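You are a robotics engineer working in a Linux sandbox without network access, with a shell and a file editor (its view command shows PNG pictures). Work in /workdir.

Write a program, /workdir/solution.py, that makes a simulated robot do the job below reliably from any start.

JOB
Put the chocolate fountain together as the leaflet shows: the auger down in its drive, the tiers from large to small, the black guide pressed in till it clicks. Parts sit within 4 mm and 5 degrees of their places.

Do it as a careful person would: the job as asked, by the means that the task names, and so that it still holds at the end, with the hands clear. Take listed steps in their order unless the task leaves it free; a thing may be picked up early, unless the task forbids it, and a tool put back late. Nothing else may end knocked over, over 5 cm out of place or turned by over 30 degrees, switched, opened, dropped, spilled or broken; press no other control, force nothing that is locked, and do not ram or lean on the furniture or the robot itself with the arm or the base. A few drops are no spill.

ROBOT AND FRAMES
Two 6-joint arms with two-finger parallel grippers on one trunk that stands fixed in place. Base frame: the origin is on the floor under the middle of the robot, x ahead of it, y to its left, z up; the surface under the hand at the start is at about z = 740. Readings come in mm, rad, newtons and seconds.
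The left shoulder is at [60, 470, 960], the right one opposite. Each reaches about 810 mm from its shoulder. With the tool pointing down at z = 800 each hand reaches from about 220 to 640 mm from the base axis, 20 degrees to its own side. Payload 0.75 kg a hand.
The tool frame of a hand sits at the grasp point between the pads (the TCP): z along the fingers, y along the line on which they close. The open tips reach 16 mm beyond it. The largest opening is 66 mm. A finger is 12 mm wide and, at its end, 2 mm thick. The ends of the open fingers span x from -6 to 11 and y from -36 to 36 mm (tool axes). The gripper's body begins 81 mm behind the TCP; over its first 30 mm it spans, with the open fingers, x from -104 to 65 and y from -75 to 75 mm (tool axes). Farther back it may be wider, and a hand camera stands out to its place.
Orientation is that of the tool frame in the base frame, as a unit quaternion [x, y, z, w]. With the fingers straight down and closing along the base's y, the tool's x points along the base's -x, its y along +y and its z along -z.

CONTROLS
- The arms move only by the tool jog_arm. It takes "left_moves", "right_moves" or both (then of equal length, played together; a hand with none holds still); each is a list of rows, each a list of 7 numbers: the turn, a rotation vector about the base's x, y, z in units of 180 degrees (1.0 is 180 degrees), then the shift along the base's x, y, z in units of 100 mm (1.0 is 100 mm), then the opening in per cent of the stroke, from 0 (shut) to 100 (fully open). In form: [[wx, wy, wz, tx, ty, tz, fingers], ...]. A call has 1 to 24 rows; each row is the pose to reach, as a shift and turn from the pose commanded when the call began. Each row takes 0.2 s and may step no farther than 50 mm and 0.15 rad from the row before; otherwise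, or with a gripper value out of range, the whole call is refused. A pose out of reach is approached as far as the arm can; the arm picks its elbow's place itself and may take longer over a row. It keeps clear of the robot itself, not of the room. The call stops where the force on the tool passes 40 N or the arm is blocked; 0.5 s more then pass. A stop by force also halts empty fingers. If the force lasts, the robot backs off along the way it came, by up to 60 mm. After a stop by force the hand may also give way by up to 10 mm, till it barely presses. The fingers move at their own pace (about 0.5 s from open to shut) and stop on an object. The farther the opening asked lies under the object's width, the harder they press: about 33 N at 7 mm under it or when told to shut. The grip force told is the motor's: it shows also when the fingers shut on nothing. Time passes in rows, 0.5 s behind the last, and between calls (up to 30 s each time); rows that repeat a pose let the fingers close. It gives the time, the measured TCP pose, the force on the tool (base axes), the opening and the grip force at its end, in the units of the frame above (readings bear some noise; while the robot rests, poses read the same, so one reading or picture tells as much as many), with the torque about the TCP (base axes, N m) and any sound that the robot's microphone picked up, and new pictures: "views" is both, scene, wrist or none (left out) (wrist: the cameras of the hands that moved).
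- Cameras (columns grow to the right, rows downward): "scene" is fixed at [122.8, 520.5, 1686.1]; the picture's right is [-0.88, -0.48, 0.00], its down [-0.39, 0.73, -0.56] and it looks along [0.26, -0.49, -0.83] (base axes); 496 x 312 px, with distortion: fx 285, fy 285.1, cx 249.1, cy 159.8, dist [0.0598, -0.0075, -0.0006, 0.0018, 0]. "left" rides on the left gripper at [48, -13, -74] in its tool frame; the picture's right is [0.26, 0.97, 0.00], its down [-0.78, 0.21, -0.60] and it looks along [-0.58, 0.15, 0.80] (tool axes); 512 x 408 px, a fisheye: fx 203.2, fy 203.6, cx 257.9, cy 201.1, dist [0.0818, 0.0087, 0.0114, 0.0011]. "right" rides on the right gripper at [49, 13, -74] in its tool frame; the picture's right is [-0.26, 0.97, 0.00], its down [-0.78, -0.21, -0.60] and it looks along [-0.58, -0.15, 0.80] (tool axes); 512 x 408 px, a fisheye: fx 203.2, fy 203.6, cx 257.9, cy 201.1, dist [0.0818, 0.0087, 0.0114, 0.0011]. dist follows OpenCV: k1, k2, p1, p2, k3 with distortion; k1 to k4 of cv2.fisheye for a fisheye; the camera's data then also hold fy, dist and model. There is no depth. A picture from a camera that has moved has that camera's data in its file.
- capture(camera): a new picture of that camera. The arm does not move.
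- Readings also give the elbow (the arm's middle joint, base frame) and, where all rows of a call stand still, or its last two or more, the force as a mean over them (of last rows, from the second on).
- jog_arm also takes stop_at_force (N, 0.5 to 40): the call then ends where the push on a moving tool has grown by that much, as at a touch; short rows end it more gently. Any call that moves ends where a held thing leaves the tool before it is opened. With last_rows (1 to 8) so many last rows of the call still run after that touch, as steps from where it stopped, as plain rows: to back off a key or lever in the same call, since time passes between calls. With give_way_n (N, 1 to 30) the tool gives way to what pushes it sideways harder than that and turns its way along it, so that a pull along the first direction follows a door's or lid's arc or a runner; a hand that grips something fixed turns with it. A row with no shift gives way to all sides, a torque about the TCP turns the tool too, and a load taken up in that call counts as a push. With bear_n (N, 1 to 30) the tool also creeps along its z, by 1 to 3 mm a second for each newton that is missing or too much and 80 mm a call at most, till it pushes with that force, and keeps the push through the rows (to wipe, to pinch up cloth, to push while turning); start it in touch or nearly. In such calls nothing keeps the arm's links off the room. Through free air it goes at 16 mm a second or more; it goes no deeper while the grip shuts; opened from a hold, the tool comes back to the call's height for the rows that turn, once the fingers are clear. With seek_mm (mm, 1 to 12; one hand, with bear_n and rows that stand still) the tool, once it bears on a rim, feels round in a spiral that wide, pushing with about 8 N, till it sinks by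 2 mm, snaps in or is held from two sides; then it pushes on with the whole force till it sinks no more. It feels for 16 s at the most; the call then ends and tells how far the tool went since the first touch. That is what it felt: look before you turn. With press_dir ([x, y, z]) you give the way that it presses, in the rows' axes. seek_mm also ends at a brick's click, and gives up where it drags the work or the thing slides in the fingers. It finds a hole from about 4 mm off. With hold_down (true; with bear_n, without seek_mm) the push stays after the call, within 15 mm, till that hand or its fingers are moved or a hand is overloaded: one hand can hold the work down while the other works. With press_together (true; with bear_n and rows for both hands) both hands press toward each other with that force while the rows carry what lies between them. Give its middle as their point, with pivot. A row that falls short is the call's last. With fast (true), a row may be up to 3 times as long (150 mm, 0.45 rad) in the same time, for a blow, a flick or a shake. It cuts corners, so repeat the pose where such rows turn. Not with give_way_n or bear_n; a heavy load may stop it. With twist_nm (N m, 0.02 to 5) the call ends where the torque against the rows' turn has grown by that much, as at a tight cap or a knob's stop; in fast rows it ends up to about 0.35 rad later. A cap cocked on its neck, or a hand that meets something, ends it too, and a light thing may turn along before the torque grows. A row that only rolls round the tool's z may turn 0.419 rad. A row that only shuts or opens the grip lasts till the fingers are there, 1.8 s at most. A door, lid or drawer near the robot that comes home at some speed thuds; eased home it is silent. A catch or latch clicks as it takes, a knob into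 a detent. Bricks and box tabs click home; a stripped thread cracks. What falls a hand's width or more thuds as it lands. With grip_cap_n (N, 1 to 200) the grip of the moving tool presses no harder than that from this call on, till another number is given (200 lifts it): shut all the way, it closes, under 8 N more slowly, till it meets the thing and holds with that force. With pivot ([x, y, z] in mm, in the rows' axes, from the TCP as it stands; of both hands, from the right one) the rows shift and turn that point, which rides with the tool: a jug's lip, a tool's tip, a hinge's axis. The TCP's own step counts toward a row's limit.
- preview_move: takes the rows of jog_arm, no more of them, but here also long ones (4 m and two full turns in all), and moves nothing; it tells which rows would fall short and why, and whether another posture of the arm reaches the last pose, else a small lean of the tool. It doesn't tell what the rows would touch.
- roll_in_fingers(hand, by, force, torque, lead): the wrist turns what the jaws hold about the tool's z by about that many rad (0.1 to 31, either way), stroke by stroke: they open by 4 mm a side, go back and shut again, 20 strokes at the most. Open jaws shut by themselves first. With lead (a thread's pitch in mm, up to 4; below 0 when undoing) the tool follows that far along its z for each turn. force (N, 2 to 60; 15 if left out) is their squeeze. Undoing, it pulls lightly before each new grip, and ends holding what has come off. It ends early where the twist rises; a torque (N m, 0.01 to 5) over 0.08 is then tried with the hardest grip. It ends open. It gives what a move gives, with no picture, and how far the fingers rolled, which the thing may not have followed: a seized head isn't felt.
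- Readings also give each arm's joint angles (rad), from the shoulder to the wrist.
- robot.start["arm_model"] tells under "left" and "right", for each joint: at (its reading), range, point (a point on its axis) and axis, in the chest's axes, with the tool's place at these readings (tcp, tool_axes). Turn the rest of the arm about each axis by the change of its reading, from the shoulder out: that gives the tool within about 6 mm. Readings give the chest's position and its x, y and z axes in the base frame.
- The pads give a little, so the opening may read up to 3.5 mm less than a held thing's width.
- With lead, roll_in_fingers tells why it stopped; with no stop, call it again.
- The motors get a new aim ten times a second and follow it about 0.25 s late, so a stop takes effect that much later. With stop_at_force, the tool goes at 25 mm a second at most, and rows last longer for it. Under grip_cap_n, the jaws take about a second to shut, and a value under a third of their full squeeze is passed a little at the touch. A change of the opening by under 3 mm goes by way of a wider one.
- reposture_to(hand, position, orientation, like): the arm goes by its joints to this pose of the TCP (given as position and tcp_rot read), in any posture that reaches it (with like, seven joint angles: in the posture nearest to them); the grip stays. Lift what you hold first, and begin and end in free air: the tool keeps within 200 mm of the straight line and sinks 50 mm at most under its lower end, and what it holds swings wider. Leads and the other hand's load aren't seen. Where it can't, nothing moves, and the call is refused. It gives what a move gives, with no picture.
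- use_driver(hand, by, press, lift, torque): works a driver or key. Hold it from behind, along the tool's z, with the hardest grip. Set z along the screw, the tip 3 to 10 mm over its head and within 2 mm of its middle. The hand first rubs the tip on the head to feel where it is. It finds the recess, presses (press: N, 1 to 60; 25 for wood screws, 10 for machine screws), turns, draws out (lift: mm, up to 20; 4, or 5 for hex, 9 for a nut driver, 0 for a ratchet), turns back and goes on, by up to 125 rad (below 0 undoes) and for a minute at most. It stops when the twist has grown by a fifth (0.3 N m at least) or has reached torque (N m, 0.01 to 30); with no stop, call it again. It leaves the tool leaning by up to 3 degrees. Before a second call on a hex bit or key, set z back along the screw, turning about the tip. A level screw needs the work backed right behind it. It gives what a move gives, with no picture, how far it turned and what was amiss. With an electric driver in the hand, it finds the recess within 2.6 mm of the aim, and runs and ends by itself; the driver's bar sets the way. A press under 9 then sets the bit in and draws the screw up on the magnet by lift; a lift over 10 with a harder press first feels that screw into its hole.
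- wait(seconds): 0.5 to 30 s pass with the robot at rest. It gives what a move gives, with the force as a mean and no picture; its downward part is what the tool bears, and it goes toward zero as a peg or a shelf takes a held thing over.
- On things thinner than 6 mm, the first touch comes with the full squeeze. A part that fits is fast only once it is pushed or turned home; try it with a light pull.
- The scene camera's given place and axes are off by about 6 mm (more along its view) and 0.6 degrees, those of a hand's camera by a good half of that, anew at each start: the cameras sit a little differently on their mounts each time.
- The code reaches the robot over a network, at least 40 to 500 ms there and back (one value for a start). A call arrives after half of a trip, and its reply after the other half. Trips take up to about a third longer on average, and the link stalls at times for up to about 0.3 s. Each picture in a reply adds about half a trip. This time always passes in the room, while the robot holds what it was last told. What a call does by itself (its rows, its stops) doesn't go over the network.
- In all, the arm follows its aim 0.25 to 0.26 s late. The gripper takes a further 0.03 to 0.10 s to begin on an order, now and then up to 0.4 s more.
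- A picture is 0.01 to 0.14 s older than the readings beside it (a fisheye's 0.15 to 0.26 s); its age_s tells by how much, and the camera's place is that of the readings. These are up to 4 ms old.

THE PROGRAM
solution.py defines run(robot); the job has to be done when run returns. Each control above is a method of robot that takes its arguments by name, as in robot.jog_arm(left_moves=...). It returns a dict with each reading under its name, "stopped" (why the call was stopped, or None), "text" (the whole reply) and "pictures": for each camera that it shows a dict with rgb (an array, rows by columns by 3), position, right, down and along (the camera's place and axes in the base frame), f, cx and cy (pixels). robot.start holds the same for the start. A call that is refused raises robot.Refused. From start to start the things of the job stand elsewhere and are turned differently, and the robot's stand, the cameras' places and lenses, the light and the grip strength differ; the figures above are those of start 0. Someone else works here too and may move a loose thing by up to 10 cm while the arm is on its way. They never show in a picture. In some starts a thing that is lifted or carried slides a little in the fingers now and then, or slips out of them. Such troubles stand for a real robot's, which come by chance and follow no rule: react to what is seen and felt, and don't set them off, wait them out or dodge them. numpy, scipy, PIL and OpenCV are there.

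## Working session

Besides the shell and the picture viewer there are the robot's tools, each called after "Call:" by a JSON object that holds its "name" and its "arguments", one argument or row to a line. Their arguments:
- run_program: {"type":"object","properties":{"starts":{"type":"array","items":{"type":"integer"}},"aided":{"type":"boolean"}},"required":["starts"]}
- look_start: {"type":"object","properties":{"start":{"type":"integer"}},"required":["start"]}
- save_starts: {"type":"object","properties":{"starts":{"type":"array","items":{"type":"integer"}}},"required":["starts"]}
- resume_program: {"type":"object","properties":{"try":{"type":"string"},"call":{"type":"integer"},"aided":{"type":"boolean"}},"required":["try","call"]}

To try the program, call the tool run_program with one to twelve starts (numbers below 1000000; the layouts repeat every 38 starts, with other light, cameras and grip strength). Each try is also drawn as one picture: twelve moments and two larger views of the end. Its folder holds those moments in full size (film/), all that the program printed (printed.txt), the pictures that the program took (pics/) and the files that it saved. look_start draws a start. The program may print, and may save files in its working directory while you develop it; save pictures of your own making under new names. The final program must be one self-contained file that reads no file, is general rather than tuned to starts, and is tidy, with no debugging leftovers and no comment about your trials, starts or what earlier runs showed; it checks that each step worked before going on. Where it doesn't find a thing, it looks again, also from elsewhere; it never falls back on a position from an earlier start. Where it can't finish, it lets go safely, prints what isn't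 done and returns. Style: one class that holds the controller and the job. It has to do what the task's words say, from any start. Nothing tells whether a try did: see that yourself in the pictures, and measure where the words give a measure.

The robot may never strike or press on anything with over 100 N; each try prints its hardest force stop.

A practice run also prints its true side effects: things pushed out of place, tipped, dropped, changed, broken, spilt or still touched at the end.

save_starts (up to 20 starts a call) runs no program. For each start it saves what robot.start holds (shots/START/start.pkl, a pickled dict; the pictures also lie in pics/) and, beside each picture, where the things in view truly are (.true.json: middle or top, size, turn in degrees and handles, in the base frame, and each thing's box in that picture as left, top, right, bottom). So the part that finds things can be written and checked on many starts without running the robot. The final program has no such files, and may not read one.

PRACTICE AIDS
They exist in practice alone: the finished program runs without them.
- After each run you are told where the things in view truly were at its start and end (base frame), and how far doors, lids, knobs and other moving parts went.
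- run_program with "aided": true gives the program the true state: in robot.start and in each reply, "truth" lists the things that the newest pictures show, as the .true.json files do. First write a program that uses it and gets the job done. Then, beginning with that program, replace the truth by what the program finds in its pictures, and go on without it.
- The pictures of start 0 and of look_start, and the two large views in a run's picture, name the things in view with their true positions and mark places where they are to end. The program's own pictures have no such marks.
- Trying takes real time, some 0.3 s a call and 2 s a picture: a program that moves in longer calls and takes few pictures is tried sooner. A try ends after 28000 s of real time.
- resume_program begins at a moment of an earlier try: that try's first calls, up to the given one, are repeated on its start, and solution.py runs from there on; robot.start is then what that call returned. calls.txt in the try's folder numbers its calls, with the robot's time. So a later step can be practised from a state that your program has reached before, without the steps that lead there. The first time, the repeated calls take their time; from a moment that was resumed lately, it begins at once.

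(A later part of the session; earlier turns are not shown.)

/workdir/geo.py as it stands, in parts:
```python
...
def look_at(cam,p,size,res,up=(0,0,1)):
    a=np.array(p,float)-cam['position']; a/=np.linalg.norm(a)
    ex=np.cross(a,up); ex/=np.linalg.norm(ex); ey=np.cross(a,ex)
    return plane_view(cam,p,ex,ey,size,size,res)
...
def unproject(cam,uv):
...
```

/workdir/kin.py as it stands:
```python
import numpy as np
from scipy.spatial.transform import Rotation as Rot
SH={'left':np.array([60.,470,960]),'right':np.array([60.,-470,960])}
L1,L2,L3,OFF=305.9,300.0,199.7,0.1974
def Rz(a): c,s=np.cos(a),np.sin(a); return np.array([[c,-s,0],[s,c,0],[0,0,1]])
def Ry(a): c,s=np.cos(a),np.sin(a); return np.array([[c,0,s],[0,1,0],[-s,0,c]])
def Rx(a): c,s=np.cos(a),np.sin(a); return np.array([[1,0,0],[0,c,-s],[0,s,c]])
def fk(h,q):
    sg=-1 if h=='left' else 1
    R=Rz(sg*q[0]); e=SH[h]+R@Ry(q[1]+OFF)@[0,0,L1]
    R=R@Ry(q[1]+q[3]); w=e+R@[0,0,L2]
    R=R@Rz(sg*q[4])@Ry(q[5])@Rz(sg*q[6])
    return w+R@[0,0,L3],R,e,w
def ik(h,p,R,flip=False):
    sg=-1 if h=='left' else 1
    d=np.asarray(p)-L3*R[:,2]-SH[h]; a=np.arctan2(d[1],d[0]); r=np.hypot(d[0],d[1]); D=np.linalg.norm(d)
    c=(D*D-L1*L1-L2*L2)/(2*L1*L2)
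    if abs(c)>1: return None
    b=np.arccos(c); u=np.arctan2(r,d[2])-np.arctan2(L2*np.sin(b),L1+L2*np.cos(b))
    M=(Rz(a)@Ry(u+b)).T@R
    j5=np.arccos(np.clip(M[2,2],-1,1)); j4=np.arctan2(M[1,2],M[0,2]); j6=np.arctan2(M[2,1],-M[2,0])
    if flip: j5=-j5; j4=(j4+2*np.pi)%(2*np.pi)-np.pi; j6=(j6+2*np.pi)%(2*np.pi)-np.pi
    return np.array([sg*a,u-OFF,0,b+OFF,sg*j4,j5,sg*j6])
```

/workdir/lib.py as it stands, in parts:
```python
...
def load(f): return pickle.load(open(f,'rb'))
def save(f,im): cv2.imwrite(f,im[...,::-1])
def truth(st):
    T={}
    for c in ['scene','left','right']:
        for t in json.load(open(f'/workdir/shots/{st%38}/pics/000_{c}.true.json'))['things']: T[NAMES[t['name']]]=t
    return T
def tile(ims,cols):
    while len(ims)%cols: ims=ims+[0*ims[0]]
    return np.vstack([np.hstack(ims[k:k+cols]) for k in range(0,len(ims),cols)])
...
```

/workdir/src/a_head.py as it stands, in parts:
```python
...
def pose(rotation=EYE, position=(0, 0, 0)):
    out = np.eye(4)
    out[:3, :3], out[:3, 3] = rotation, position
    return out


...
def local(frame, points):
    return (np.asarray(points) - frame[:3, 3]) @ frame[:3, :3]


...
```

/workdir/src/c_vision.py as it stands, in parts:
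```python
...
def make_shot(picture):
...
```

View /workdir/start0/pics/000_scene.png

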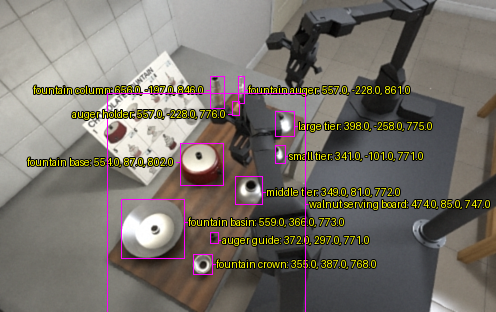

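```bash
cd /workdir && cat survey.py && python survey.py | head -50; ls v runs; cat runs/006_start4/calls.txt | head -5; cat g6.py g7.py
```

```text
import json,pickle,numpy as np,glob
for i in range(38):
    T={}
    for c in ['scene','left','right']:
        for t in json.load(open(f'shots/{i}/pics/000_{c}.true.json'))['things']: T[t['name']]=t
    s=pickle.load(open(f'shots/{i}/start.pkl','rb'))
    print(i,' '.join(f"{n.split()[-1] if 'tier' not in n else n.split()[0]}:{int(t['centre'][0])},{int(t['centre'][1])}" for n,t in T.items()), 'bz',T['walnut serving board']['foot_top_z'],T['walnut serving board']['yaw'],T['fountain base']['yaw'])
    print('    ',[ (t['size']) for n,t in T.items()][:9], s['pictures']['scene']['position'], s['chest position'])
0 base:554,87 basin:559,366 column:656,-197 auger:557,-228 large:398,-258 middle:349,81 small:341,-101 crown:355,387 guide:372,297 board:474,85 holder:557,-228 bz [740.0, 754.0] -89.0 -89.0
     [[158.0, 168.0, 97.0], [194.0, 194.0, 38.0], [50.0, 50.0, 185.0], [22.0, 22.0, 207.0], [142.0, 142.0, 41.0], [114.0, 114.0, 37.0], [86.0, 86.0, 34.0], [54.0, 54.0, 28.0], [27.0, 31.0, 34.0]] [ 122.8  520.5 1686.1] [-0.2, -0.0, 959.9]
1 base:510,182 basin:553,395 column:631,-247 auger:546,-212 large:403,-247 middle:348,-61 small:359,230 crown:296,410 guide:389,65 board:466,102 holder:546,-212 bz [740.0, 754.0] -89.0 2.0
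     [[158.0, 168.0, 97.0], [194.0, 194.0, 38.0], [50.0, 50.0, 185.0], [22.0, 22.0, 207.0], [142.0, 142.0, 41.0], [114.0, 114.0, 37.0], [86.0, 86.0, 34.0], [54.0, 54.0, 28.0], [27.0, 31.0, 34.0]] [ -841.6 -1067.   2231.8] [-0.2, 0.1, 960.1]
2 base:553,39 basin:580,389 column:577,-131 auger:548,-210 large:371,-199 middle:347,-17 small:356,217 crown:319,400 guide:429,306 holder:548,-210 board:472,105 bz [740.0, 754.0] -90.0 -135.0
     [[158.0, 168.0, 97.0], [194.0, 194.0, 38.0], [50.0, 50.0, 185.0], [22.0, 22.0, 207.0], [142.0, 142.0, 41.0], [114.0, 114.0, 37.0], [86.0, 86.0, 34.0], [54.0, 54.0, 28.0], [27.0, 31.0, 34.0]] [-143.7 -780.8 1635. ] [-0.1, 0.1, 960.1]
3 base:541,130 basin:568,373 column:516,-92 auger:548,-210 large:352,-266 middle:341,-25 small:376,301 crown:375,419 guide:558,-8 board:470,104 holder:548,-210 bz [740.0, 754.0] -90.0 -77.0
     [[158.0, 168.0, 97.0], [194.0, 194.0, 38.0], [50.0, 50.0, 185.0], [22.0, 22.0, 207.0], [142.0, 142.0, 41.0], [114.0, 114.0, 37.0], [86.0, 86.0, 34.0], [54.0, 54.0, 28.0], [27.0, 31.0, 34.0]] [ 117.9  606.1 1628.2] [0.0, 0.1, 959.9]
4 base:517,103 basin:489,417 column:608,-52 auger:510,-212 large:353,-225 middle:359,-64 small:339,97 crown:291,436 guide:543,-13 board:438,104 holder:510,-212 bz [740.0, 754.0] -90.0 -90.0
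     [[158.0, 168.0, 97.0], [194.0, 194.0, 38.0], [50.0, 50.0, 185.0], [22.0, 22.0, 207.0], [142.0, 142.0, 41.0], [114.0, 114.0, 37.0], [86.0, 86.0, 34.0], [54.0, 54.0, 28.0], [27.0, 31.0, 34.0]] [  92.2 -613.6 1934.8] [0.0, 0.0, 960.0]
5 base:533,42 basin:528,342 column:582,-157 auger:498,-205 large:353,-205 middle:323,3 small:300,249 crown:318,133 guide:523,196 board:423,110 holder:498,-205 bz [740.0, 754.0] -90.0 145.0
     [[158.0, 168.0, 97.0], [194.0, 194.0, 38.0], [50.0, 50.0, 185.0], [22.0, 22.0, 207.0], [142.0, 142.0, 41.0], [114.0, 114.0, 37.0], [86.0, 86.0, 34.0], [54.0, 54.0, 28.0], [27.0, 31.0, 34.0]] [ -644.5 -1222.5  2253.9] [0.1, 0.1, 960.2]
6 base:548,21 basin:570,229 column:495,-109 auger:542,-294 large:374,-328 middle:373,-81 small:348,72 crown:319,217 guide:515,-212 board:469,21 holder:542,-294 bz [740.0, 754.0] -90.0 -90.0
     [[158.0, 168.0, 97.0], [194.0, 194.0, 38.0], [50.0, 50.0, 185.0], [22.0, 22.0, 207.0], [142.0, 142.0, 41.0], [114.0, 114.0, 37.0], [86.0, 86.0, 34.0], [54.0, 54.0, 28.0], [27.0, 31.0, 34.0]] [ 219.  -714.8 1468.5] [0.0, -0.2, 960.0]
7 base:541,44 basin:522,357 column:720,-135 auger:532,-271 large:385,-349 middle:354,-76 small:358,176 crown:305,320 guide:427,78 holder:532,-271 board:461,45 bz [740.0, 754.0] -91.0 -91.0
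     [[158.0, 168.0, 97.0], [194.0, 194.0, 38.0], [50.0, 50.0, 185.0], [22.0, 22.0, 207.0], [142.0, 142.0, 41.0], [114.0, 114.0, 37.0], [86.0, 86.0, 34.0], [54.0, 54.0, 28.0], [27.0, 31.0, 34.0]] [ 108.9 -570.3 1607.8] [0.0, -0.1, 960.2]
8 base:516,69 basin:543,312 column:316,53 auger:574,-237 large:438,-272 middle:369,-83 small:331,169 crown:352,401 guide:336,250 board:483,73 holder:574,-238 bz [740.0, 754.0] -87.0 4.0
     [[158.0, 168.0, 97.0], [194.0, 194.0, 38.0], [50.0, 50.0, 185.0], [22.0, 22.0, 207.0], [142.0, 142.0, 41.0], [114.0, 114.0, 37.0], [86.0, 86.0, 34.0], [54.0, 54.0, 28.0], [27.0, 31.0, 34.0]] [  25.7 -596.8 1955.6] [0.0, -0.1, 960.0]
9 base:551,10 basin:561,250 column:636,-136 auger:547,-305 large:362,-357 middle:388,-99 small:336,207 crown:333,314 guide:410,66 board:471,10 holder:547,-305 bz [740.0, 754.0] -90.0 -90.0
     [[158.0, 168.0, 97.0], [194.0, 194.0, 38.0], [50.0, 50.0, 185.0], [22.0, 22.0, 207.0], [142.0, 142.0, 41.0], [114.0, 114.0, 37.0], [86.0, 86.0, 34.0], [54.0, 54.0, 28.0], [27.0, 31.0, 34.0]] [  -44.9 -1041.2  2170.4] [-0.2, 0.0, 960.1]
10 base:567,23 basin:548,391 column:643,-177 auger:540,-216 large:356,-202 middle:393,-50 small:454,201 crown:369,411 guide:331,131 holder:540,-216 board:471,101 bz [740.0, 754.0] -91.0 -105.0
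     [[158.0, 168.0, 97.0], [194.0, 194.0, 38.0], [50.0, 50.0, 185.0], [22.0, 22.0, 207.0], [142.0, 142.0, 41.0], [114.0, 114.0, 37.0], [86.0, 86.0, 34.0], [54.0, 54.0, 28.0], [27.0, 31.0, 34.0]] [ -494.  -1362.5  2262.4] [-0.1, 0.1, 960.0]
11 base:512,-30 basin:493,248 column:354,-193 auger:490,-294 large:347,-360 middle:314,-39 small:290,161 crown:301,337 guide:363,61 holder:490,-294 board:420,22 bz [740.0, 754.0] -91.0 62.0
     [[158.0, 168.0, 97.0], [194.0, 194.0, 38.0], [50.0, 50.0, 185.0], [22.0, 22.0, 207.0], [142.0, 142.0, 41.0], [114.0, 114.0, 37.0], [86.0, 86.0, 34.0], [54.0, 54.0, 28.0], [27.0, 31.0, 34.0]] [ -27.5 -380.5 1689.4] [0.1, 0.0, 960.2]
12 base:519,133 basin:490,348 column:562,-54 auger:513,-182 large:370,-258 middle:385,-50 small:296,274 crown:343,435 guide:521,14 board:439,133 holder:513,-182 bz [740.0, 754.0] -90.0 -90.0
     [[158.0, 168.0, 97.0], [194.0, 194.0, 38.0], [50.0, 50.0, 185.0], [22.0, 22.0, 207.0], [142.0, 142.0, 41.0], [114.0, 114.0, 37.0], [86.0, 86.0, 34.0], [54.0, 54.0, 28.0], [27.0, 31.0, 34.0]] [ 214.  -444.2 1683.7] [-0.0, -0.0, 960.0]
13 base:580,195 basin:493,502 column:587,44 auger:581,-120 large:442,-212 middle:404,37 small:426,290 crown:329,428 guide:363,134 holder:581,-120 board:501,193 bz [740.0, 754.0] -89.0 -89.0
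     [[158.0, 168.0, 97.0], [194.0, 194.0, 38.0], [50.0, 50.0, 185.0], [22.0, 22.0, 207.0], [142.0, 142.0, 41.0], [114.0, 114.0, 37.0], [86.0, 86.0, 34.0], [54.0, 54.0, 28.0], [27.0, 31.0, 34.0]] [ 186.1  701.7 1643.5] [-0.0, -0.2, 959.9]
14 base:566,85 basin:527,356 column:577,-284 auger:548,-205 large:394,-250 middle:347,-13 small:368,240 crown:317,342 guide:390,125 board:473,110 holder:548,-205 bz [740.0, 754.0] -90.0 -168.0
     [[158.0, 168.0, 97.0], [194.0, 194.0, 38.0], [50.0, 50.0, 185.0], [22.0, 22.0, 207.0], [142.0, 142.0, 41.0], [114.0, 114.0, 37.0], [86.0, 86.0, 34.0], [54.0, 54.0, 28.0], [27.0, 31.0, 34.0]] [ 262.7 -660.1 1436.5] [0.0, 0.0, 960.1]
15 base:567,219 basin:552,507 column:631,63 auger:581,-95 large:425,-140 middle:395,61 small:335,209 crown:322,505 guide:438,199 holder:581,-95 board:487,215 bz [740.0, 754.0] -87.0 -87.0
     [[158.0, 168.0, 97.0], [194.0, 194.0, 38.0], [50.0, 50.0, 185.0], [22.0, 22.0, 207.0], [142.0, 142.0, 41.0], [114.0, 114.0, 37.0], [86.0, 86.0, 34.0], [54.0, 54.0, 28.0], [27.0, 31.0, 34.0]] [-202.1 -502.8 1836. ] [-0.1, -0.1, 959.9]
16 base:589,-73 basin:582,232 column:652,-299 auger:573,-316 large:400,-374 middle:419,-158 small:413,139 crown:385,289 guide:395,30 board:490,-4 holder:573,-316 bz [740.0, 754.0] -88.0 176.0
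     [[158.0, 168.0, 97.0], [194.0, 194.0, 38.0], [50.0, 50.0, 185.0], [22.0, 22.0, 207.0], [142.0, 142.0, 41.0], [114.0, 114.0, 37.0], [86.0, 86.0, 34.0], [54.0, 54.0, 28.0], [27.0, 31.0, 34.0]] [ 150.4  439.5 1640.2] [0.1, -0.1, 959.9]
17 base:570,57 basin:545,398 column:622,-103 auger:539,-158 large:383,-188 middle:394,-31 small:328,275 crown:355,472 guide:576,208 holder:539,-158 board:462,157 bz [740.0, 754.0] -90.0 -95.0
     [[158.0, 168.0, 97.0], [194.0, 194.0, 38.0], [50.0, 50.0, 185.0], [22.0, 22.0, 207.0], [142.0, 142.0, 41.0], [114.0, 114.0, 37.0], [86.0, 86.0, 34.0], [54.0, 54.0, 28.0], [27.0, 31.0, 34.0]] [ 114.5  736.7 1524.2] [0.0, 0.1, 959.8]
18 base:593,51 basin:538,312 column:595,-121 auger:548,-205 large:388,-215 middle:381,-18 small:332,253 crown:365,414 guide:384,94 holder:548,-205 board:473,110 bz [740.0, 754.0] -90.0 -72.0
     [[158.0, 168.0, 97.0], [194.0, 194.0, 38.0], [50.0, 50.0, 185.0], [22.0, 22.0, 207.0], [142.0, 142.0, 41.0], [114.0, 114.0, 37.0], [86.0, 86.0, 34.0], [54.0, 54.0, 28.0], [27.0, 31.0, 34.0]] [ 148.3 -369.3 1658. ] [0.0, -0.1, 960.0]
19 base:525,72 basin:488,286 column:613,-48 auger:531,-243 large:332,-244 middle:316,-56 small:336,195 crown:353,95 guide:279,102 board:445,69 holder:531,-243 bz [740.0, 754.0] -88.0 -88.0
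     [[158.0, 168.0, 97.0], [194.0, 194.0, 38.0], [50.0, 50.0, 185.0], [22.0, 22.0, 207.0], [142.0, 142.0, 41.0], [114.0, 114.0, 37.0], [86.0, 86.0, 34.0], [54.0, 54.0, 28.0], [27.0, 31.0, 34.0]] [ -76.7 -847.7 2222.9] [-0.1, -0.0, 960.1]
20 base:520,129 basin:521,367 column:499,-1 auger:522,-186 large:333,-266 middle:334,-56 small:303,256 crown:281,369 guide:396,77 holder:522,-186 board:440,127 bz [740.0, 754.0] -89.0 -89.0
     [[158.0, 168.0, 97.0], [194.0, 194.0, 38.0], [50.0, 50.0, 185.0], [22.0, 22.0, 207.0], [142.0, 142.0, 41.0], [114.0, 114.0, 37.0], [86.0, 86.0, 34.0], [54.0, 54.0, 28.0], [27.0, 31.0, 34.0]] [ 172.1 -693.6 1434.1] [0.0, -0.1, 959.9]
21 base:589,10 basin:558,277 column:601,-348 auger:565,-271 large:420,-273 middle:413,-110 small:339,147 crown:431,88 guide:319,4 board:487,43 holder:565,-271 bz [740.0, 754.0] -89.0 19.0
     [[158.0, 168.0, 97.0], [194.0, 194.0, 38.0], [50.0, 50.0, 185.0], [22.0, 22.0, 207.0], [142.0, 142.0, 41.0], [114.0, 114.0, 37.0], [86.0, 86.0, 34.0], [54.0, 54.0, 28.0], [27.0, 31.0, 34.0]] [ 320.3 -686.9 1498.1] [0.1, 0.0, 959.9]
22 base:575,109 basin:561,345 column:551,-30 auger:533,-192 large:381,-248 middle:347,-16 small:316,231 crown:294,396 guide:297,105 holder:533,-192 board:459,124 bz [740.0, 754.0] -90.0 -177.0
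     [[158.0, 168.0, 97.0], [194.0, 194.0, 38.0], [50.0, 50.0, 185.0], [22.0, 22.0, 207.0], [142.0, 142.0, 41.0], [114.0, 114.0, 37.0], [86.0, 86.0, 34.0], [54.0, 54.0, 28.0], [27.0, 31.0, 34.0]] [ 182.5 -664.5 1403.8] [0.0, -0.2, 960.0]
23 base:528,53 basin:510,299 column:574,-160 auger:496,-258 large:326,-274 middle:314,-83 small:296,184 crown:297,367 guide:360,64 board:419,56 holder:496,-258 bz [740.0, 754.0] -90.0 -109.0
     [[158.0, 168.0, 97.0], [194.0, 194.0, 38.0], [50.0, 50.0, 185.0], [22.0, 22.0, 207.0], [142.0, 142.0, 41.0], [114.0, 114.0, 37.0], [86.0, 86.0, 34.0], [54.0, 54.0, 28.0], [27.0, 31.0, 34.0]] [ 156.9 -680.5 1424.1] [0.1, 0.1, 959.9]
24 base:554,95 basin:530,354 column:597,-53 auger:557,-220 large:408,-312 middle:370,-120 small:318,298 crown:346,423 guide:361,42 holder:557,-220 board:474,93 bz [740.0, 754.0] -89.0 -89.0
     [[158.0, 168.0, 97.0], [194.0, 194.0, 38.0], [50.0, 50.0, 185.0], [22.0, 22.0, 207.0], [142.0, 142.0, 41.0], [114.0, 114.0, 37.0], [86.0, 86.0, 34.0], [54.0, 54.0, 28.0], [27.0, 31.0, 34.0]] [ -228.3 -1156.2  1939.6] [0.1, 0.2, 959.9]
runs:
002_start1
004_start8
005_start8
006_start4
007_start4
008_start4
009_start12
009_start20
009_start4
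010_start20

v:
a.png
1 1.6 s jog_arm
2 2.5 s jog_arm
3 4.5 s jog_arm
4 5.8 s jog_arm
5 6.7 s jog_arm
from lib import *; import glob,time,sys
from play import frames,grav
out=[]
for st in [4,12,20]:
  T=truth(st)
  def mk(): return [SimpleNamespace(shape=SHAPES[n],frame=pose(turn(UP*np.radians(t['yaw'])),t['centre'][:2]+[754]),free={}) for n,t in T.items() if n in SHAPES]
  shots=[]; B=mk()
  for k,f in enumerate(sorted(glob.glob(f'runs/009_start{st}/snap*.pkl'))):
    d=load(f); s=make_shot(d['pic']); dark_mask(s); s.f0=s.frame; s.d=d
    s.free={k:np.diag([8,8,8,.05,.05,.05])}; r=fit_outlines([s],B,40,400)
    n=sum(b.count for b in B); sup=sum(b.count*b.support for b in B)/max(n,1)
    if n>250: shots.append(s); s.sup=sup; s.k=k
  for b,n in zip(B,[n for n in T if n in SHAPES]): b.free={n:np.c_[slides(EYE[:2]*.4),twists(b.frame,UP*.006,b.frame[:3,3])]}
  for s in shots: s.keep=(s.focal,s.dist.copy(),s.frame)
  for df,dk in [(0,0),(.01,0),(-.01,0),(0,.01),(0,-.01),(.005,-.007),(-.005,.007),(0,0)]:
    for s in shots: s.focal=s.keep[0]*(1+df); s.dist=s.keep[1]+[dk,0,0,0]; s.frame=s.keep[2]
    r=fit_outlines(shots,B); r=fit_outlines(shots,B); print(st,df,dk,round(r.score),len(shots))
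  print({n:round(b.support,2) for b,n in zip(B,[n for n in T if n in SHAPES])},r.value['board'])
  for s in shots:
    h=s.d['cam']; out.append(dict(st=st,h=h,q=np.array(s.d[h+'_joint angles']),x=np.r_[s.frame[:3,3]-s.f0[:3,3],turn_of(s.frame[:3,:3]@s.f0[:3,:3].T)],sd=np.sqrt(np.diag(r.spread[s.k]))*[8,8,8,.05,.05,.05],qual=s.sup,cam=s.f0[:3,3],s=s.d['tag']))
pickle.dump(out,open('campose.pkl','wb'))
from lib import *; import glob
from play import frames,grav
T=truth(20); I=[0,1,3,4,5,6]
B=[SimpleNamespace(shape=SHAPES[n],frame=pose(turn(UP*np.radians(t['yaw'])),t['centre'][:2]+[754]),free={}) for n,t in T.items() if n in SHAPES]
fs=sorted(glob.glob(sorted(glob.glob('runs/*_start20'))[-1]+'/snap*.pkl')); js=[1]*15+[0]*14+[2]*9+[4]*8
prev=None
for k,f in enumerate(fs):
    d=load(f); s=make_shot(d['pic']); dark_mask(s); f0=s.frame; q=np.array(d['left_joint angles'])
    if prev is not None: s.frame=f0@prev
    s.free={k:np.diag([8,8,8,.05,.05,.05])}; fit_outlines([s],B,40 if k==0 else 12,400); prev=np.linalg.inv(f0)@s.frame
    piv,ax,com,p=frames('left',q); j=js[k]
    if k==0 or js[k-1]!=j: ref=last if k else (s.frame,q,d['tag']); print('joint',j)
    t=np.array([520,129,840.]); v=np.cross(ax[j],t-piv[j]); mv=carry(s.frame@np.linalg.inv(ref[0]),t)-t
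    print('  cmd %4.0f read %4.0f true %5.1f  rest %.1f'%(1000*(d['tag']-ref[2])[I][j],1000*(q-ref[1])[I][j],1000*mv@v/(v@v),np.linalg.norm(mv-v*(mv@v)/(v@v))),(1000*(q-ref[1])[I]).round().astype(int))
    last=(s.frame,q,d['tag'])
```

```bash
cd /workdir && cat > t1.py <<'E'
from lib import *
import geo
T=truth(4)
ims=[]
for n,name,size in [(11,'auger',240),(12,'auger',240),(15,'column',240),(16,'column',240),(13,'guide',80),(14,'guide',80)]:
    s=load(f'runs/006_start4/snap{n:03d}.pkl')
    im=geo.look_at(s['pic'],T[name]['centre'],size,size/500*0.9999)[:500,:500]
    ims.append((255*(im/255.)**0.8).astype(np.uint8))
save('v/a.png',tile(ims,3))
E
python t1.py
```

```text
(no output)
```

View /workdir/v/a.png

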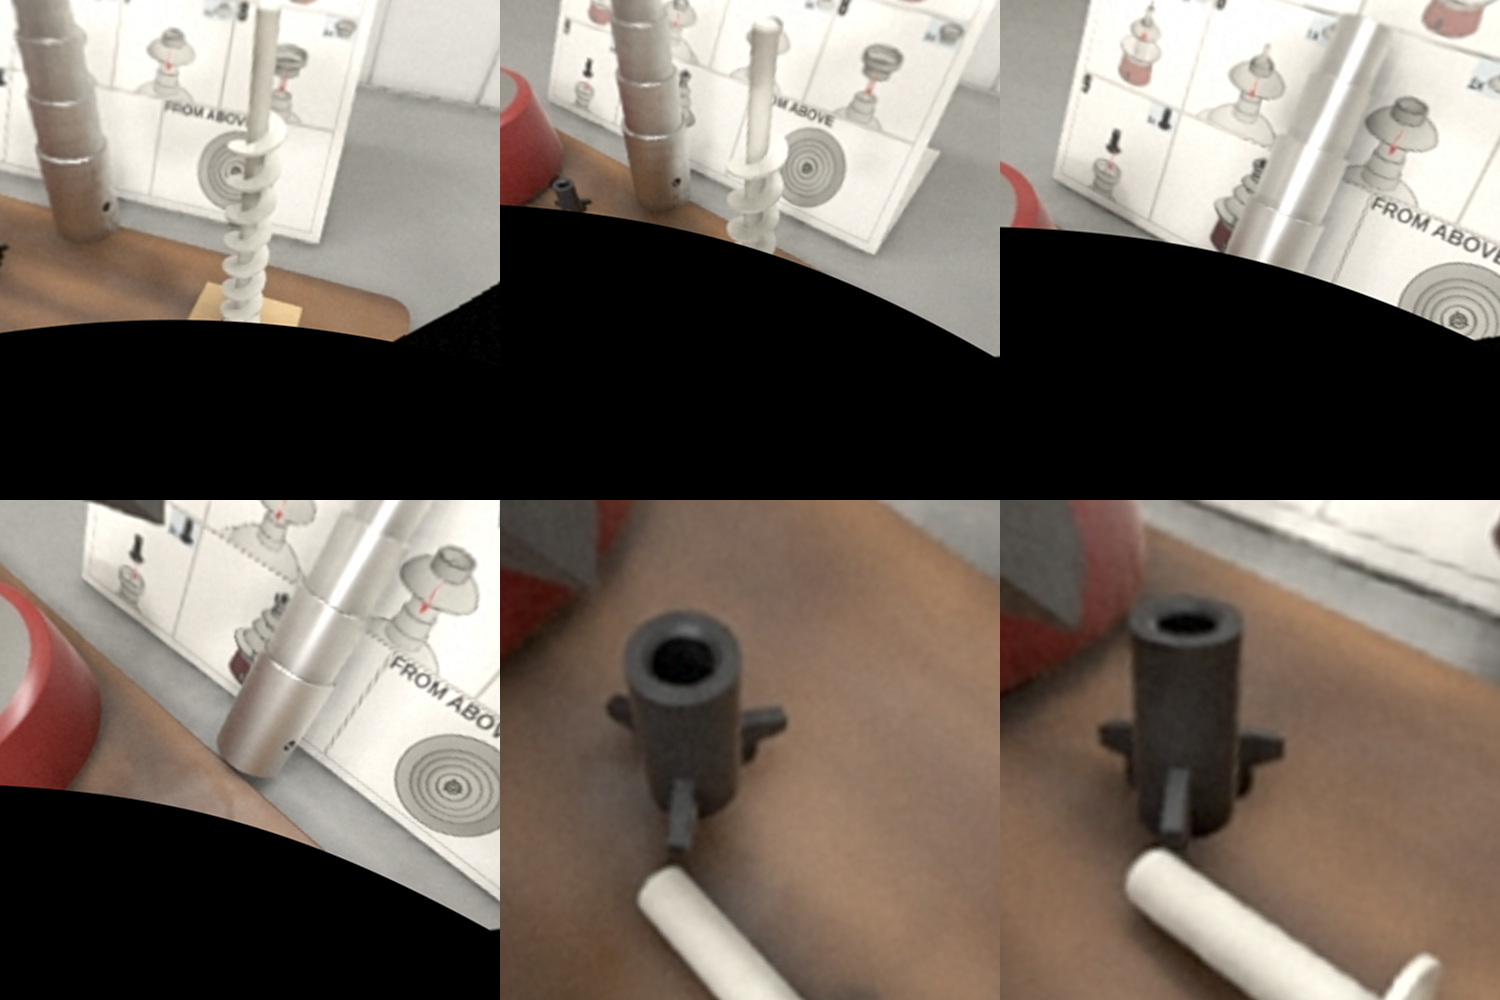

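```bash
cd /workdir && python play.py | head -16; cat > t1.py <<'E'
from lib import *
import geo
A=load('runs/007_start4/snap003.pkl'); B=load('runs/007_start4/snap007.pkl')
def ray(s,XY):
    T=pose(Rotation.from_quat(s['left_tcp_rot']).as_matrix(),s['left_position'])
    uv=(np.array(XY)+.5)/3.5-.5+[0,130]
    return local(T,s['pic']['position']),geo.unproject(s['pic'],uv)@T[:3,:3]
wa,wb=A['left_gripper_width'],B['left_gripper_width']; print(wa,wb)
P=[('Ltip1',-1,(694,56),(845,88)),('Ltip2',-1,(690,118),(835,135)),('Rtip1',1,(1130,162),(997,126)),('Rtip2',1,(1106,213),(977,178)),('Rapex',1,(1157,268),(1012,243)),('Lholeb',-1,(432,625),(668,670)),('Rholeb',1,(1231,713),(1049,716)),('Lfar',-1,(455,650),(665,710)),('Rfar',1,(1185,720),(1015,735)),('Lbulge',-1,(150,98),(430,155)),('Rbulge',1,(1650,490),(1513,480))]
for n,sg,a,b in P:
    c,d=ray(A,a); c2,e=ray(B,b); c=c-[0,sg*wa/2,0]; c2=c2-[0,sg*wb/2,0]
    t=np.linalg.lstsq(np.c_[d,-e],c2-c,rcond=None)[0]; print(n,c+t[0]*d,c2+t[1]*e)
print(ray(A,(0,0))[0])
ims=[(255*(load(f'runs/007_start4/snap{n:03d}.pkl')['pic']['rgb']/255.)**0.5).astype(np.uint8) for n in (3,7,4,10)]
save('v/a.png',cv2.resize(tile(ims,2),None,fx=1.5,fy=1.5,interpolation=cv2.INTER_CUBIC))
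E
python t1.py
```

```text
4 left
   0 [-0.64  0.    2.55  0.  ] res 2.4 G 0.0..0.0 kp [-15.86   0.  ] 0.35
   1 [ 8.95  2.13 12.11  1.22] res 3.6 G 1.4..7.4 kp [-4.78  0.05] 0.59
   2 [-13.05   5.43  58.81 -13.36] res 6.3 G 3.5..3.9 kp [113.37  -0.2 ] 0.90
   3 [0.13 9.25 3.57 1.41] res 3.5 G -0.2..0.2 kp [1.13 0.04] 0.13
   4 [ 1.28  1.17  7.26 -9.9 ] res 4.0 G 0.1..0.4 kp [-17.62   0.01] 0.96
   5 [   0.15   77.91    4.32 -122.48] res 4.4 G -0.0..0.0 kp [1.81 0.28] 0.03
4 right
   0 [0.02 0.   2.95 0.  ] res 3.3 G 0.0..0.0 kp [30.85  0.  ] 0.26
   1 [ 4.2   2.98 11.82  1.05] res 2.6 G 1.8..7.7 kp [12.35 -0.02] 0.77
   2 [-68.08  20.13  18.61  -3.19] res 5.2 G 3.5..3.8 kp [102.02  -0.15] 0.98
   3 [-0.52 19.93  1.73 14.04] res 2.6 G -0.2..0.2 kp [-0.34 -0.04] 0.14
   4 [  4.66 -11.01   6.76  -3.65] res 4.7 G 0.1..0.3 kp [ 7.81 -0.21] 0.85
   5 [ -1.55 319.3    3.3  -43.22] res 3.5 G -0.0..0.0 kp [ 1.33 -0.87] 0.02
12 left
   0 [-0.55  0.    1.73  0.  ] res 3.3 G 0.0..0.0 kp [-23.52   0.  ] 0.33
65.9 22.0
Ltip1 [ 6.4  0.8 18.5] [ 6.5  0.8 18.5]
Ltip2 [-3.6  1.3 18.8] [-1.8  1.1 19.7]
Rtip1 [ 5.8  1.8 19.6] [ 5.8  1.8 19.6]
Rtip2 [-3.4  1.5 18.6] [-3.   1.5 18.8]
Rapex [-1.2  4.6  2.5] [-2.2  4.6  1.9]
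Lholeb [-18.3  -5.6 -52.5] [-18.1  -5.6 -51.9]
Rholeb [-19.6   9.  -52.1] [-19.6   9.  -52.1]
Lfar [-26.7  -5.6 -51.6] [-27.   -5.7 -52.9]
Rfar [-28.3   8.9 -49.9] [-28.7   9.  -51.4]
Lbulge [ 24.5 -23.3 -42.5] [ 24.4 -23.3 -42.5]
Rbulge [ 23.4  27.2 -52. ] [ 23.2  27.2 -52.2]
[ 48.  -13.  -74.4]
```

View /workdir/v/a.png

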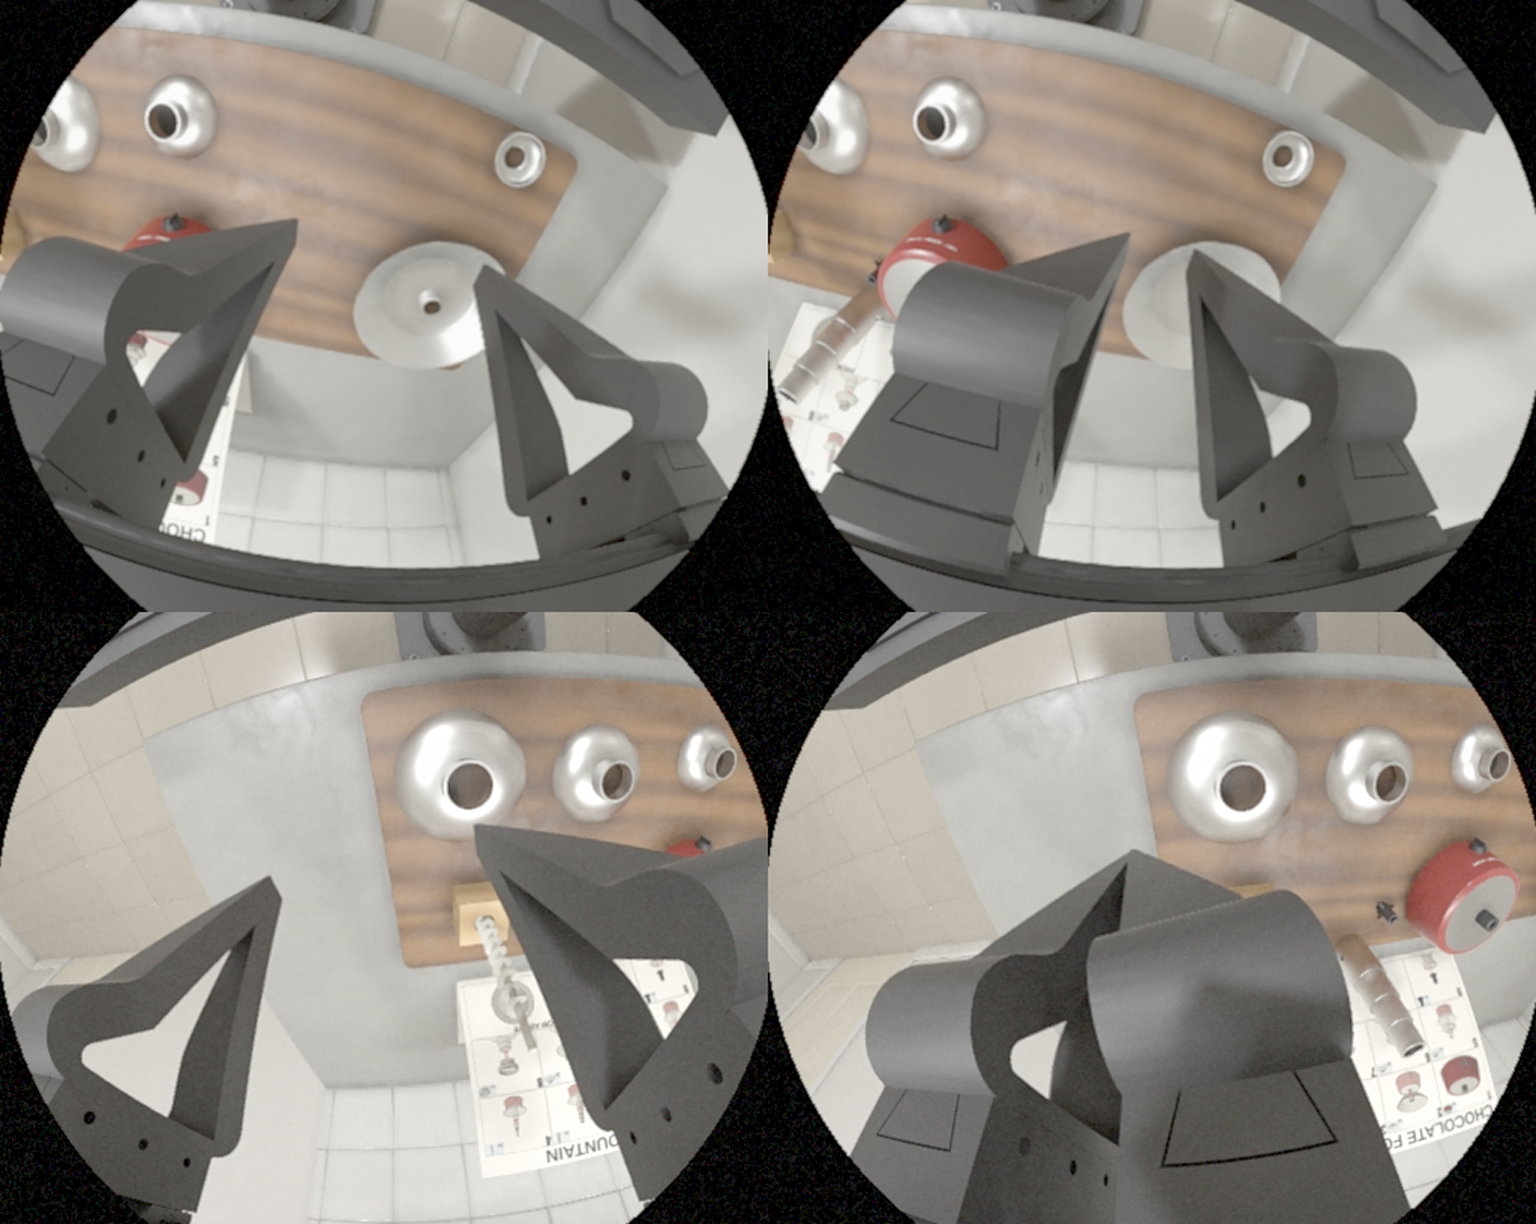

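```bash
cd /workdir && cat > src/d_arm.py <<'E'


# ---------------------------------------------------------------- the arms

UPPER_ARM, FOREARM, HAND = np.array([60.0, 0, 300]), 300.0, 199.7
JOINT_LOW = np.array([-2.9, -1.7, 0.42, -2.9, 0.2, -2.9])
JOINT_HIGH = np.array([2.9, 1.17, 3.0, 2.9, 2.1, 2.9])
LEVERS = np.array([600, 600, 450, 200, 220, 120])
STROKE = 66.0


def spin(axis, angles):
    return turn(np.multiply.outer(angles, EYE[axis]).reshape(-1, 3)).reshape(np.shape(angles) + (3, 3))


def attitude(azimuth, pitch, roll=0.0):
    """The tool pitched up from straight down towards the azimuth, then rolled about its own z."""
    return spin(2, azimuth) @ spin(1, np.pi - np.asarray(pitch)) @ spin(2, roll)


def chain(shoulder, q):
    """Elbow, wrist, joint axes and tool frame for any array of joint angles."""
    q = np.asarray(q)
    waist = spin(2, q[..., 0])
    elbow = shoulder + waist @ spin(1, q[..., 1]) @ UPPER_ARM
    fore = waist @ spin(1, q[..., 1] + q[..., 2]) @ spin(2, q[..., 3])
    wrist = elbow + FOREARM * fore[..., 2]
    hand = fore @ spin(1, q[..., 4]) @ spin(2, q[..., 5])
    axes = np.stack([waist[..., 2], waist[..., 1], waist[..., 1], fore[..., 2], fore[..., 1], hand[..., 2]], -2)
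    return SimpleNamespace(elbow=elbow, wrist=wrist, axes=axes, tool=pose(hand, wrist + HAND * hand[..., 2]),
                           pivots=np.stack([shoulder + 0 * elbow] * 2 + [elbow] + [wrist] * 3, -2))


def joints_for(shoulder, tool):
    """Joint angles for any array of tool frames; NaN where the wrist is out of reach."""
    d = tool[..., :3, 3] - HAND * tool[..., :3, 2] - shoulder
    upper, bend = np.linalg.norm(UPPER_ARM), np.arctan2(UPPER_ARM[0], UPPER_ARM[2])
    c = ((d * d).sum(-1) - upper ** 2 - FOREARM ** 2) / (2 * upper * FOREARM)
    waist, elbow = np.arctan2(d[..., 1], d[..., 0]), np.arccos(np.clip(c, -1, 1))
    lift = (np.arctan2(np.hypot(d[..., 0], d[..., 1]), d[..., 2])
            - np.arctan2(FOREARM * np.sin(elbow), upper + FOREARM * np.cos(elbow)))
    m = np.swapaxes(spin(2, waist) @ spin(1, lift + elbow), -1, -2) @ tool[..., :3, :3]
    q = np.stack([waist, lift - bend, elbow + bend, np.arctan2(m[..., 1, 2], m[..., 0, 2]),
                  np.arccos(np.clip(m[..., 2, 2], -1, 1)), np.arctan2(m[..., 2, 1], -m[..., 2, 0])], -1)
    return np.where((np.abs(c) < 1)[..., None], q, np.nan)


def joint_room(q):
    """How far the joints are from their nearest limit; negative where they cannot be taken."""
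    return np.nan_to_num(np.minimum(q - JOINT_LOW, JOINT_HIGH - q).min(-1), nan=-1.0)


def joint_twists(links, point):
    """How a frame at this point moves with each joint, as columns."""
    return np.hstack([np.cross(links.axes, point - links.pivots), links.axes]).T


def joint_slack(shoulder, q):
    """How far each joint sags under its load, and how far its command must lead to make it slip."""
    links = chain(shoulder, q)
    centres = np.stack([shoulder + 0.75 * (links.elbow - shoulder), links.elbow + 0.62 * (links.wrist - links.elbow),
                        links.wrist + links.tool[..., :3, :3] @ [-8, 0, 85]], -2)
    weights = np.array([[1, 1, 1]] * 2 + [[0, 1, 1]] + [[0, 0, 1]] * 3) * [7.75, 7.26, 7.06]
    moments = weights @ centres - weights.sum(1)[:, None] * links.pivots
    torque = (np.cross(moments, -UP) * links.axes).sum(-1) / 1000
    sag = [0, 4.5, 5, 0, 1, 0] + torque * [0, 3, 0, 10, 0, 0]
    play = [2.5, 10, 7.5, 3.5, 5, 4] + np.abs(torque) * [0, 1.6, 0, 0, 0, 0]
    return sag / 1000, play / 1000


def finger_balls():
    """Balls (x, y, z, radius) that fill the finger on the +y side, y counted from its pad."""
    balls = []
    for z in (14, 10.5, 7, 3, -2, -8, -15, -23, -33, -45, -59, -73):
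        half = np.interp(z, [-81, -60, -50, 16], [22, 23, 27, 5])
        inner, outer = np.interp(z, [-55, 16], [7.5, 0]), np.interp(z, [-81, -42, 16], [30, 26, 2])
        radius = max(0.55 * (outer - inner), 2)
        reach = max(half - 0.85 * radius, 0)
        balls += [(x, (inner + outer) / 2, z, radius) for x in np.linspace(-reach, reach, 4 if z > -20 else 3)]
    return np.array(balls + [(19, y, -45, 11) for y in (10, 15, 20)])


FINGER_BALLS = finger_balls()
PALM_BALLS = np.array([(x, y, -95, 18) for x in (-8, 21) for y in (-62, -37, -12, 12, 37, 62)]
                      + [(0, 0, z, 33) for z in (-125, -160, -195)]
                      + [(x, 0, -123, 29) for x in (-45, -75, -103)] + [(40, 0, -100, 22)], float)


def hand_balls(arm, width):
    finger = FINGER_BALLS + [0, width / 2, 0, 0]
    return np.vstack([finger, finger * [1, -1, 1, 1], PALM_BALLS, [(55, -15 * arm.side, -82, 13)]])


def link_balls(shoulder, links):
    """Centres of balls along the upper arm and the forearm."""
    f = np.linspace(0, 1, 8)[:, None]
    elbow, wrist = links.elbow[..., None, :], links.wrist[..., None, :]
    return np.concatenate([shoulder + f[2:-1] * (elbow - shoulder), elbow + f * (wrist - elbow)], -2)
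E
cat > src/a_head.py <<'E'
"""Assemble the chocolate fountain with two soft arms, guided by the hand cameras."""
from types import SimpleNamespace

import cv2
import numpy as np
from scipy.sparse.csgraph import shortest_path
from scipy.spatial.transform import Rotation

UP = np.array([0.0, 0.0, 1.0])
EYE = np.eye(3)


def turn(vector):
    return Rotation.from_rotvec(np.array(vector, float)).as_matrix()


def turn_of(matrix):
    return Rotation.from_matrix(matrix).as_rotvec()


def length(v):
    return np.linalg.norm(v, axis=-1)


def unit(v):
    return v / (length(v)[..., None] + 1e-12)


def pose(rotation=EYE, position=(0, 0, 0)):
    """A 4 x 4 frame, or an array of them."""
    out = np.zeros(np.broadcast_shapes(np.shape(rotation)[:-2], np.shape(position)[:-1]) + (4, 4))
    out[..., :3, :3], out[..., :3, 3], out[..., 3, 3] = rotation, position, 1
    return out


def inverse(frame):
    return np.linalg.inv(frame)


def carry(frame, points):
    return np.asarray(points) @ frame[:3, :3].T + frame[:3, 3]


def local(frame, points):
    return (np.asarray(points) - frame[:3, 3]) @ frame[:3, :3]


def shifted(frame, shift):
    return pose(frame[..., :3, :3], frame[..., :3, 3] + shift)


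def twisted(frame, twist):
    """The frame, shifted by twist[:3] and turned about its own origin by twist[3:]."""
    return pose(turn(twist[..., 3:]) @ frame[:3, :3], frame[:3, 3] + twist[..., :3])


def twist_between(start, end):
    return np.r_[end[:3, 3] - start[:3, 3], turn_of(end[:3, :3] @ start[:3, :3].T)]


def twists(frame, axes, centre):
    """Columns of the twists of a frame that turns about the given axes through centre."""
    axes = np.atleast_2d(axes)
    return np.hstack([np.cross(axes, frame[:3, 3] - centre), axes]).T


def slides(directions):
    directions = np.atleast_2d(directions)
    return np.hstack([directions, 0 * directions]).T
E
cat > t1.py <<'E'
from lib import *
import glob, play
for f in sorted(glob.glob('runs/009_start4/snap*.pkl'))[::9]:
    d=load(f); h=d['cam']; sd=1 if h=='left' else -1
    q=np.array(d[h+'_joint angles'])[[0,1,3,4,5,6]]*[-sd,1,1,-sd,1,-sd]; S=np.array([60,470*sd,960.])
    L=chain(S,q); T=pose(Rotation.from_quat(d[h+'_tcp_rot']).as_matrix(),d[h+'_position'])
    s=make_shot(d['pic'])
    print(h,twist_between(L.tool,T)*[1,1,1,1e3,1e3,1e3],(joints_for(S,T)-q)*1e3,np.array(joint_slack(S,q))[0]*1e3, twist_between(np.eye(4),inverse(T)@s.frame)*[1,1,1,100,100,100])
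print(np.round(attitude(0,0),2),len(FINGER_BALLS)); print(d['pic'].keys(), d['pic']['position'],d['pic']['right'])
s=load('shots/0/start.pkl'); print(s['arm_model']['left'])
E
python t1.py
```

```text
left [-0.2   0.32  0.39  0.08 -1.25  0.86] [-0.14 -1.64  1.44  1.97 -0.43 -1.92] [ 0.   22.49  5.   -1.34  1.    0.  ] [ 47.98 -12.15 -73.82 -54.42 -41.79 126.54]
left [-0.26  0.17  0.17 -1.82 -0.38  0.96] [ 0.8  -1.72  1.52 -1.72 -0.79  0.27] [ 0.   12.57  5.    2.    1.    0.  ] [ 48.23 -12.55 -74.24 -54.42 -41.71 126.34]
right [-0.27 -0.17 -0.29  1.1  -1.34 -1.12] [ 0.32 -3.62  7.5  -0.84 -5.26  2.43] [ 0.   27.07  5.    1.25  1.    0.  ] [ 48.66  14.35 -74.47 -44.99 -57.7  176.23]
right [-0.17  0.14 -0.51  1.7  -0.35 -1.52] [-0.29 -1.3   3.18  1.36 -2.9   0.91] [ 0.   13.86  5.   -1.16  1.    0.  ] [ 48.79  13.65 -74.   -44.79 -58.11 176.04]
[[-1.  0.  0.]
 [ 0.  1.  0.]
 [-0.  0. -1.]] 46
dict_keys(['position', 'right', 'down', 'along', 'f', 'cx', 'cy', 'fy', 'dist', 'model', 'age_s', 'rgb']) [ 284.2 -377.1 1171.2] [-0.25  0.95  0.18]
{'at': [0.91089, 0.3187, 0.0, 1.2322, 0.0, 1.60378, 0.90879], 'range': [[-3.05433, 3.05433], [-1.81514, 1.22173], [0.0, 0.0], [0.03491, 3.10669], [-3.05433, 3.05433], [-1.8326, 2.19911], [-3.05433, 3.05433]], 'point': [[60.0, 470.0, -48.0], [60.0, 470.0, 0.0], [60.0, 470.0, 0.0], [152.3, 351.1, 266.2], [274.9, 193.1, 270.2], [336.1, 114.1, 272.2], [335.3, 115.2, 167.4]], 'axis': [[0.0, 0.0, -1.0], [0.7901, 0.613, 0.0], [0.0, 0.0, 0.0], [0.7901, 0.613, 0.0], [-0.6129, 0.7899, -0.0198], [0.7901, 0.613, 0.0], [0.0081, -0.0104, 0.9999]], 'slides': [False, False, False, False, False, False, False], 'tcp': [334.6, 116.1, 72.5], 'tool_axes': [[-1.0, 0.0014, 0.0073], [0.0015, 0.9999, 0.0104], [-0.0073, 0.0104, -0.9999]]}
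```

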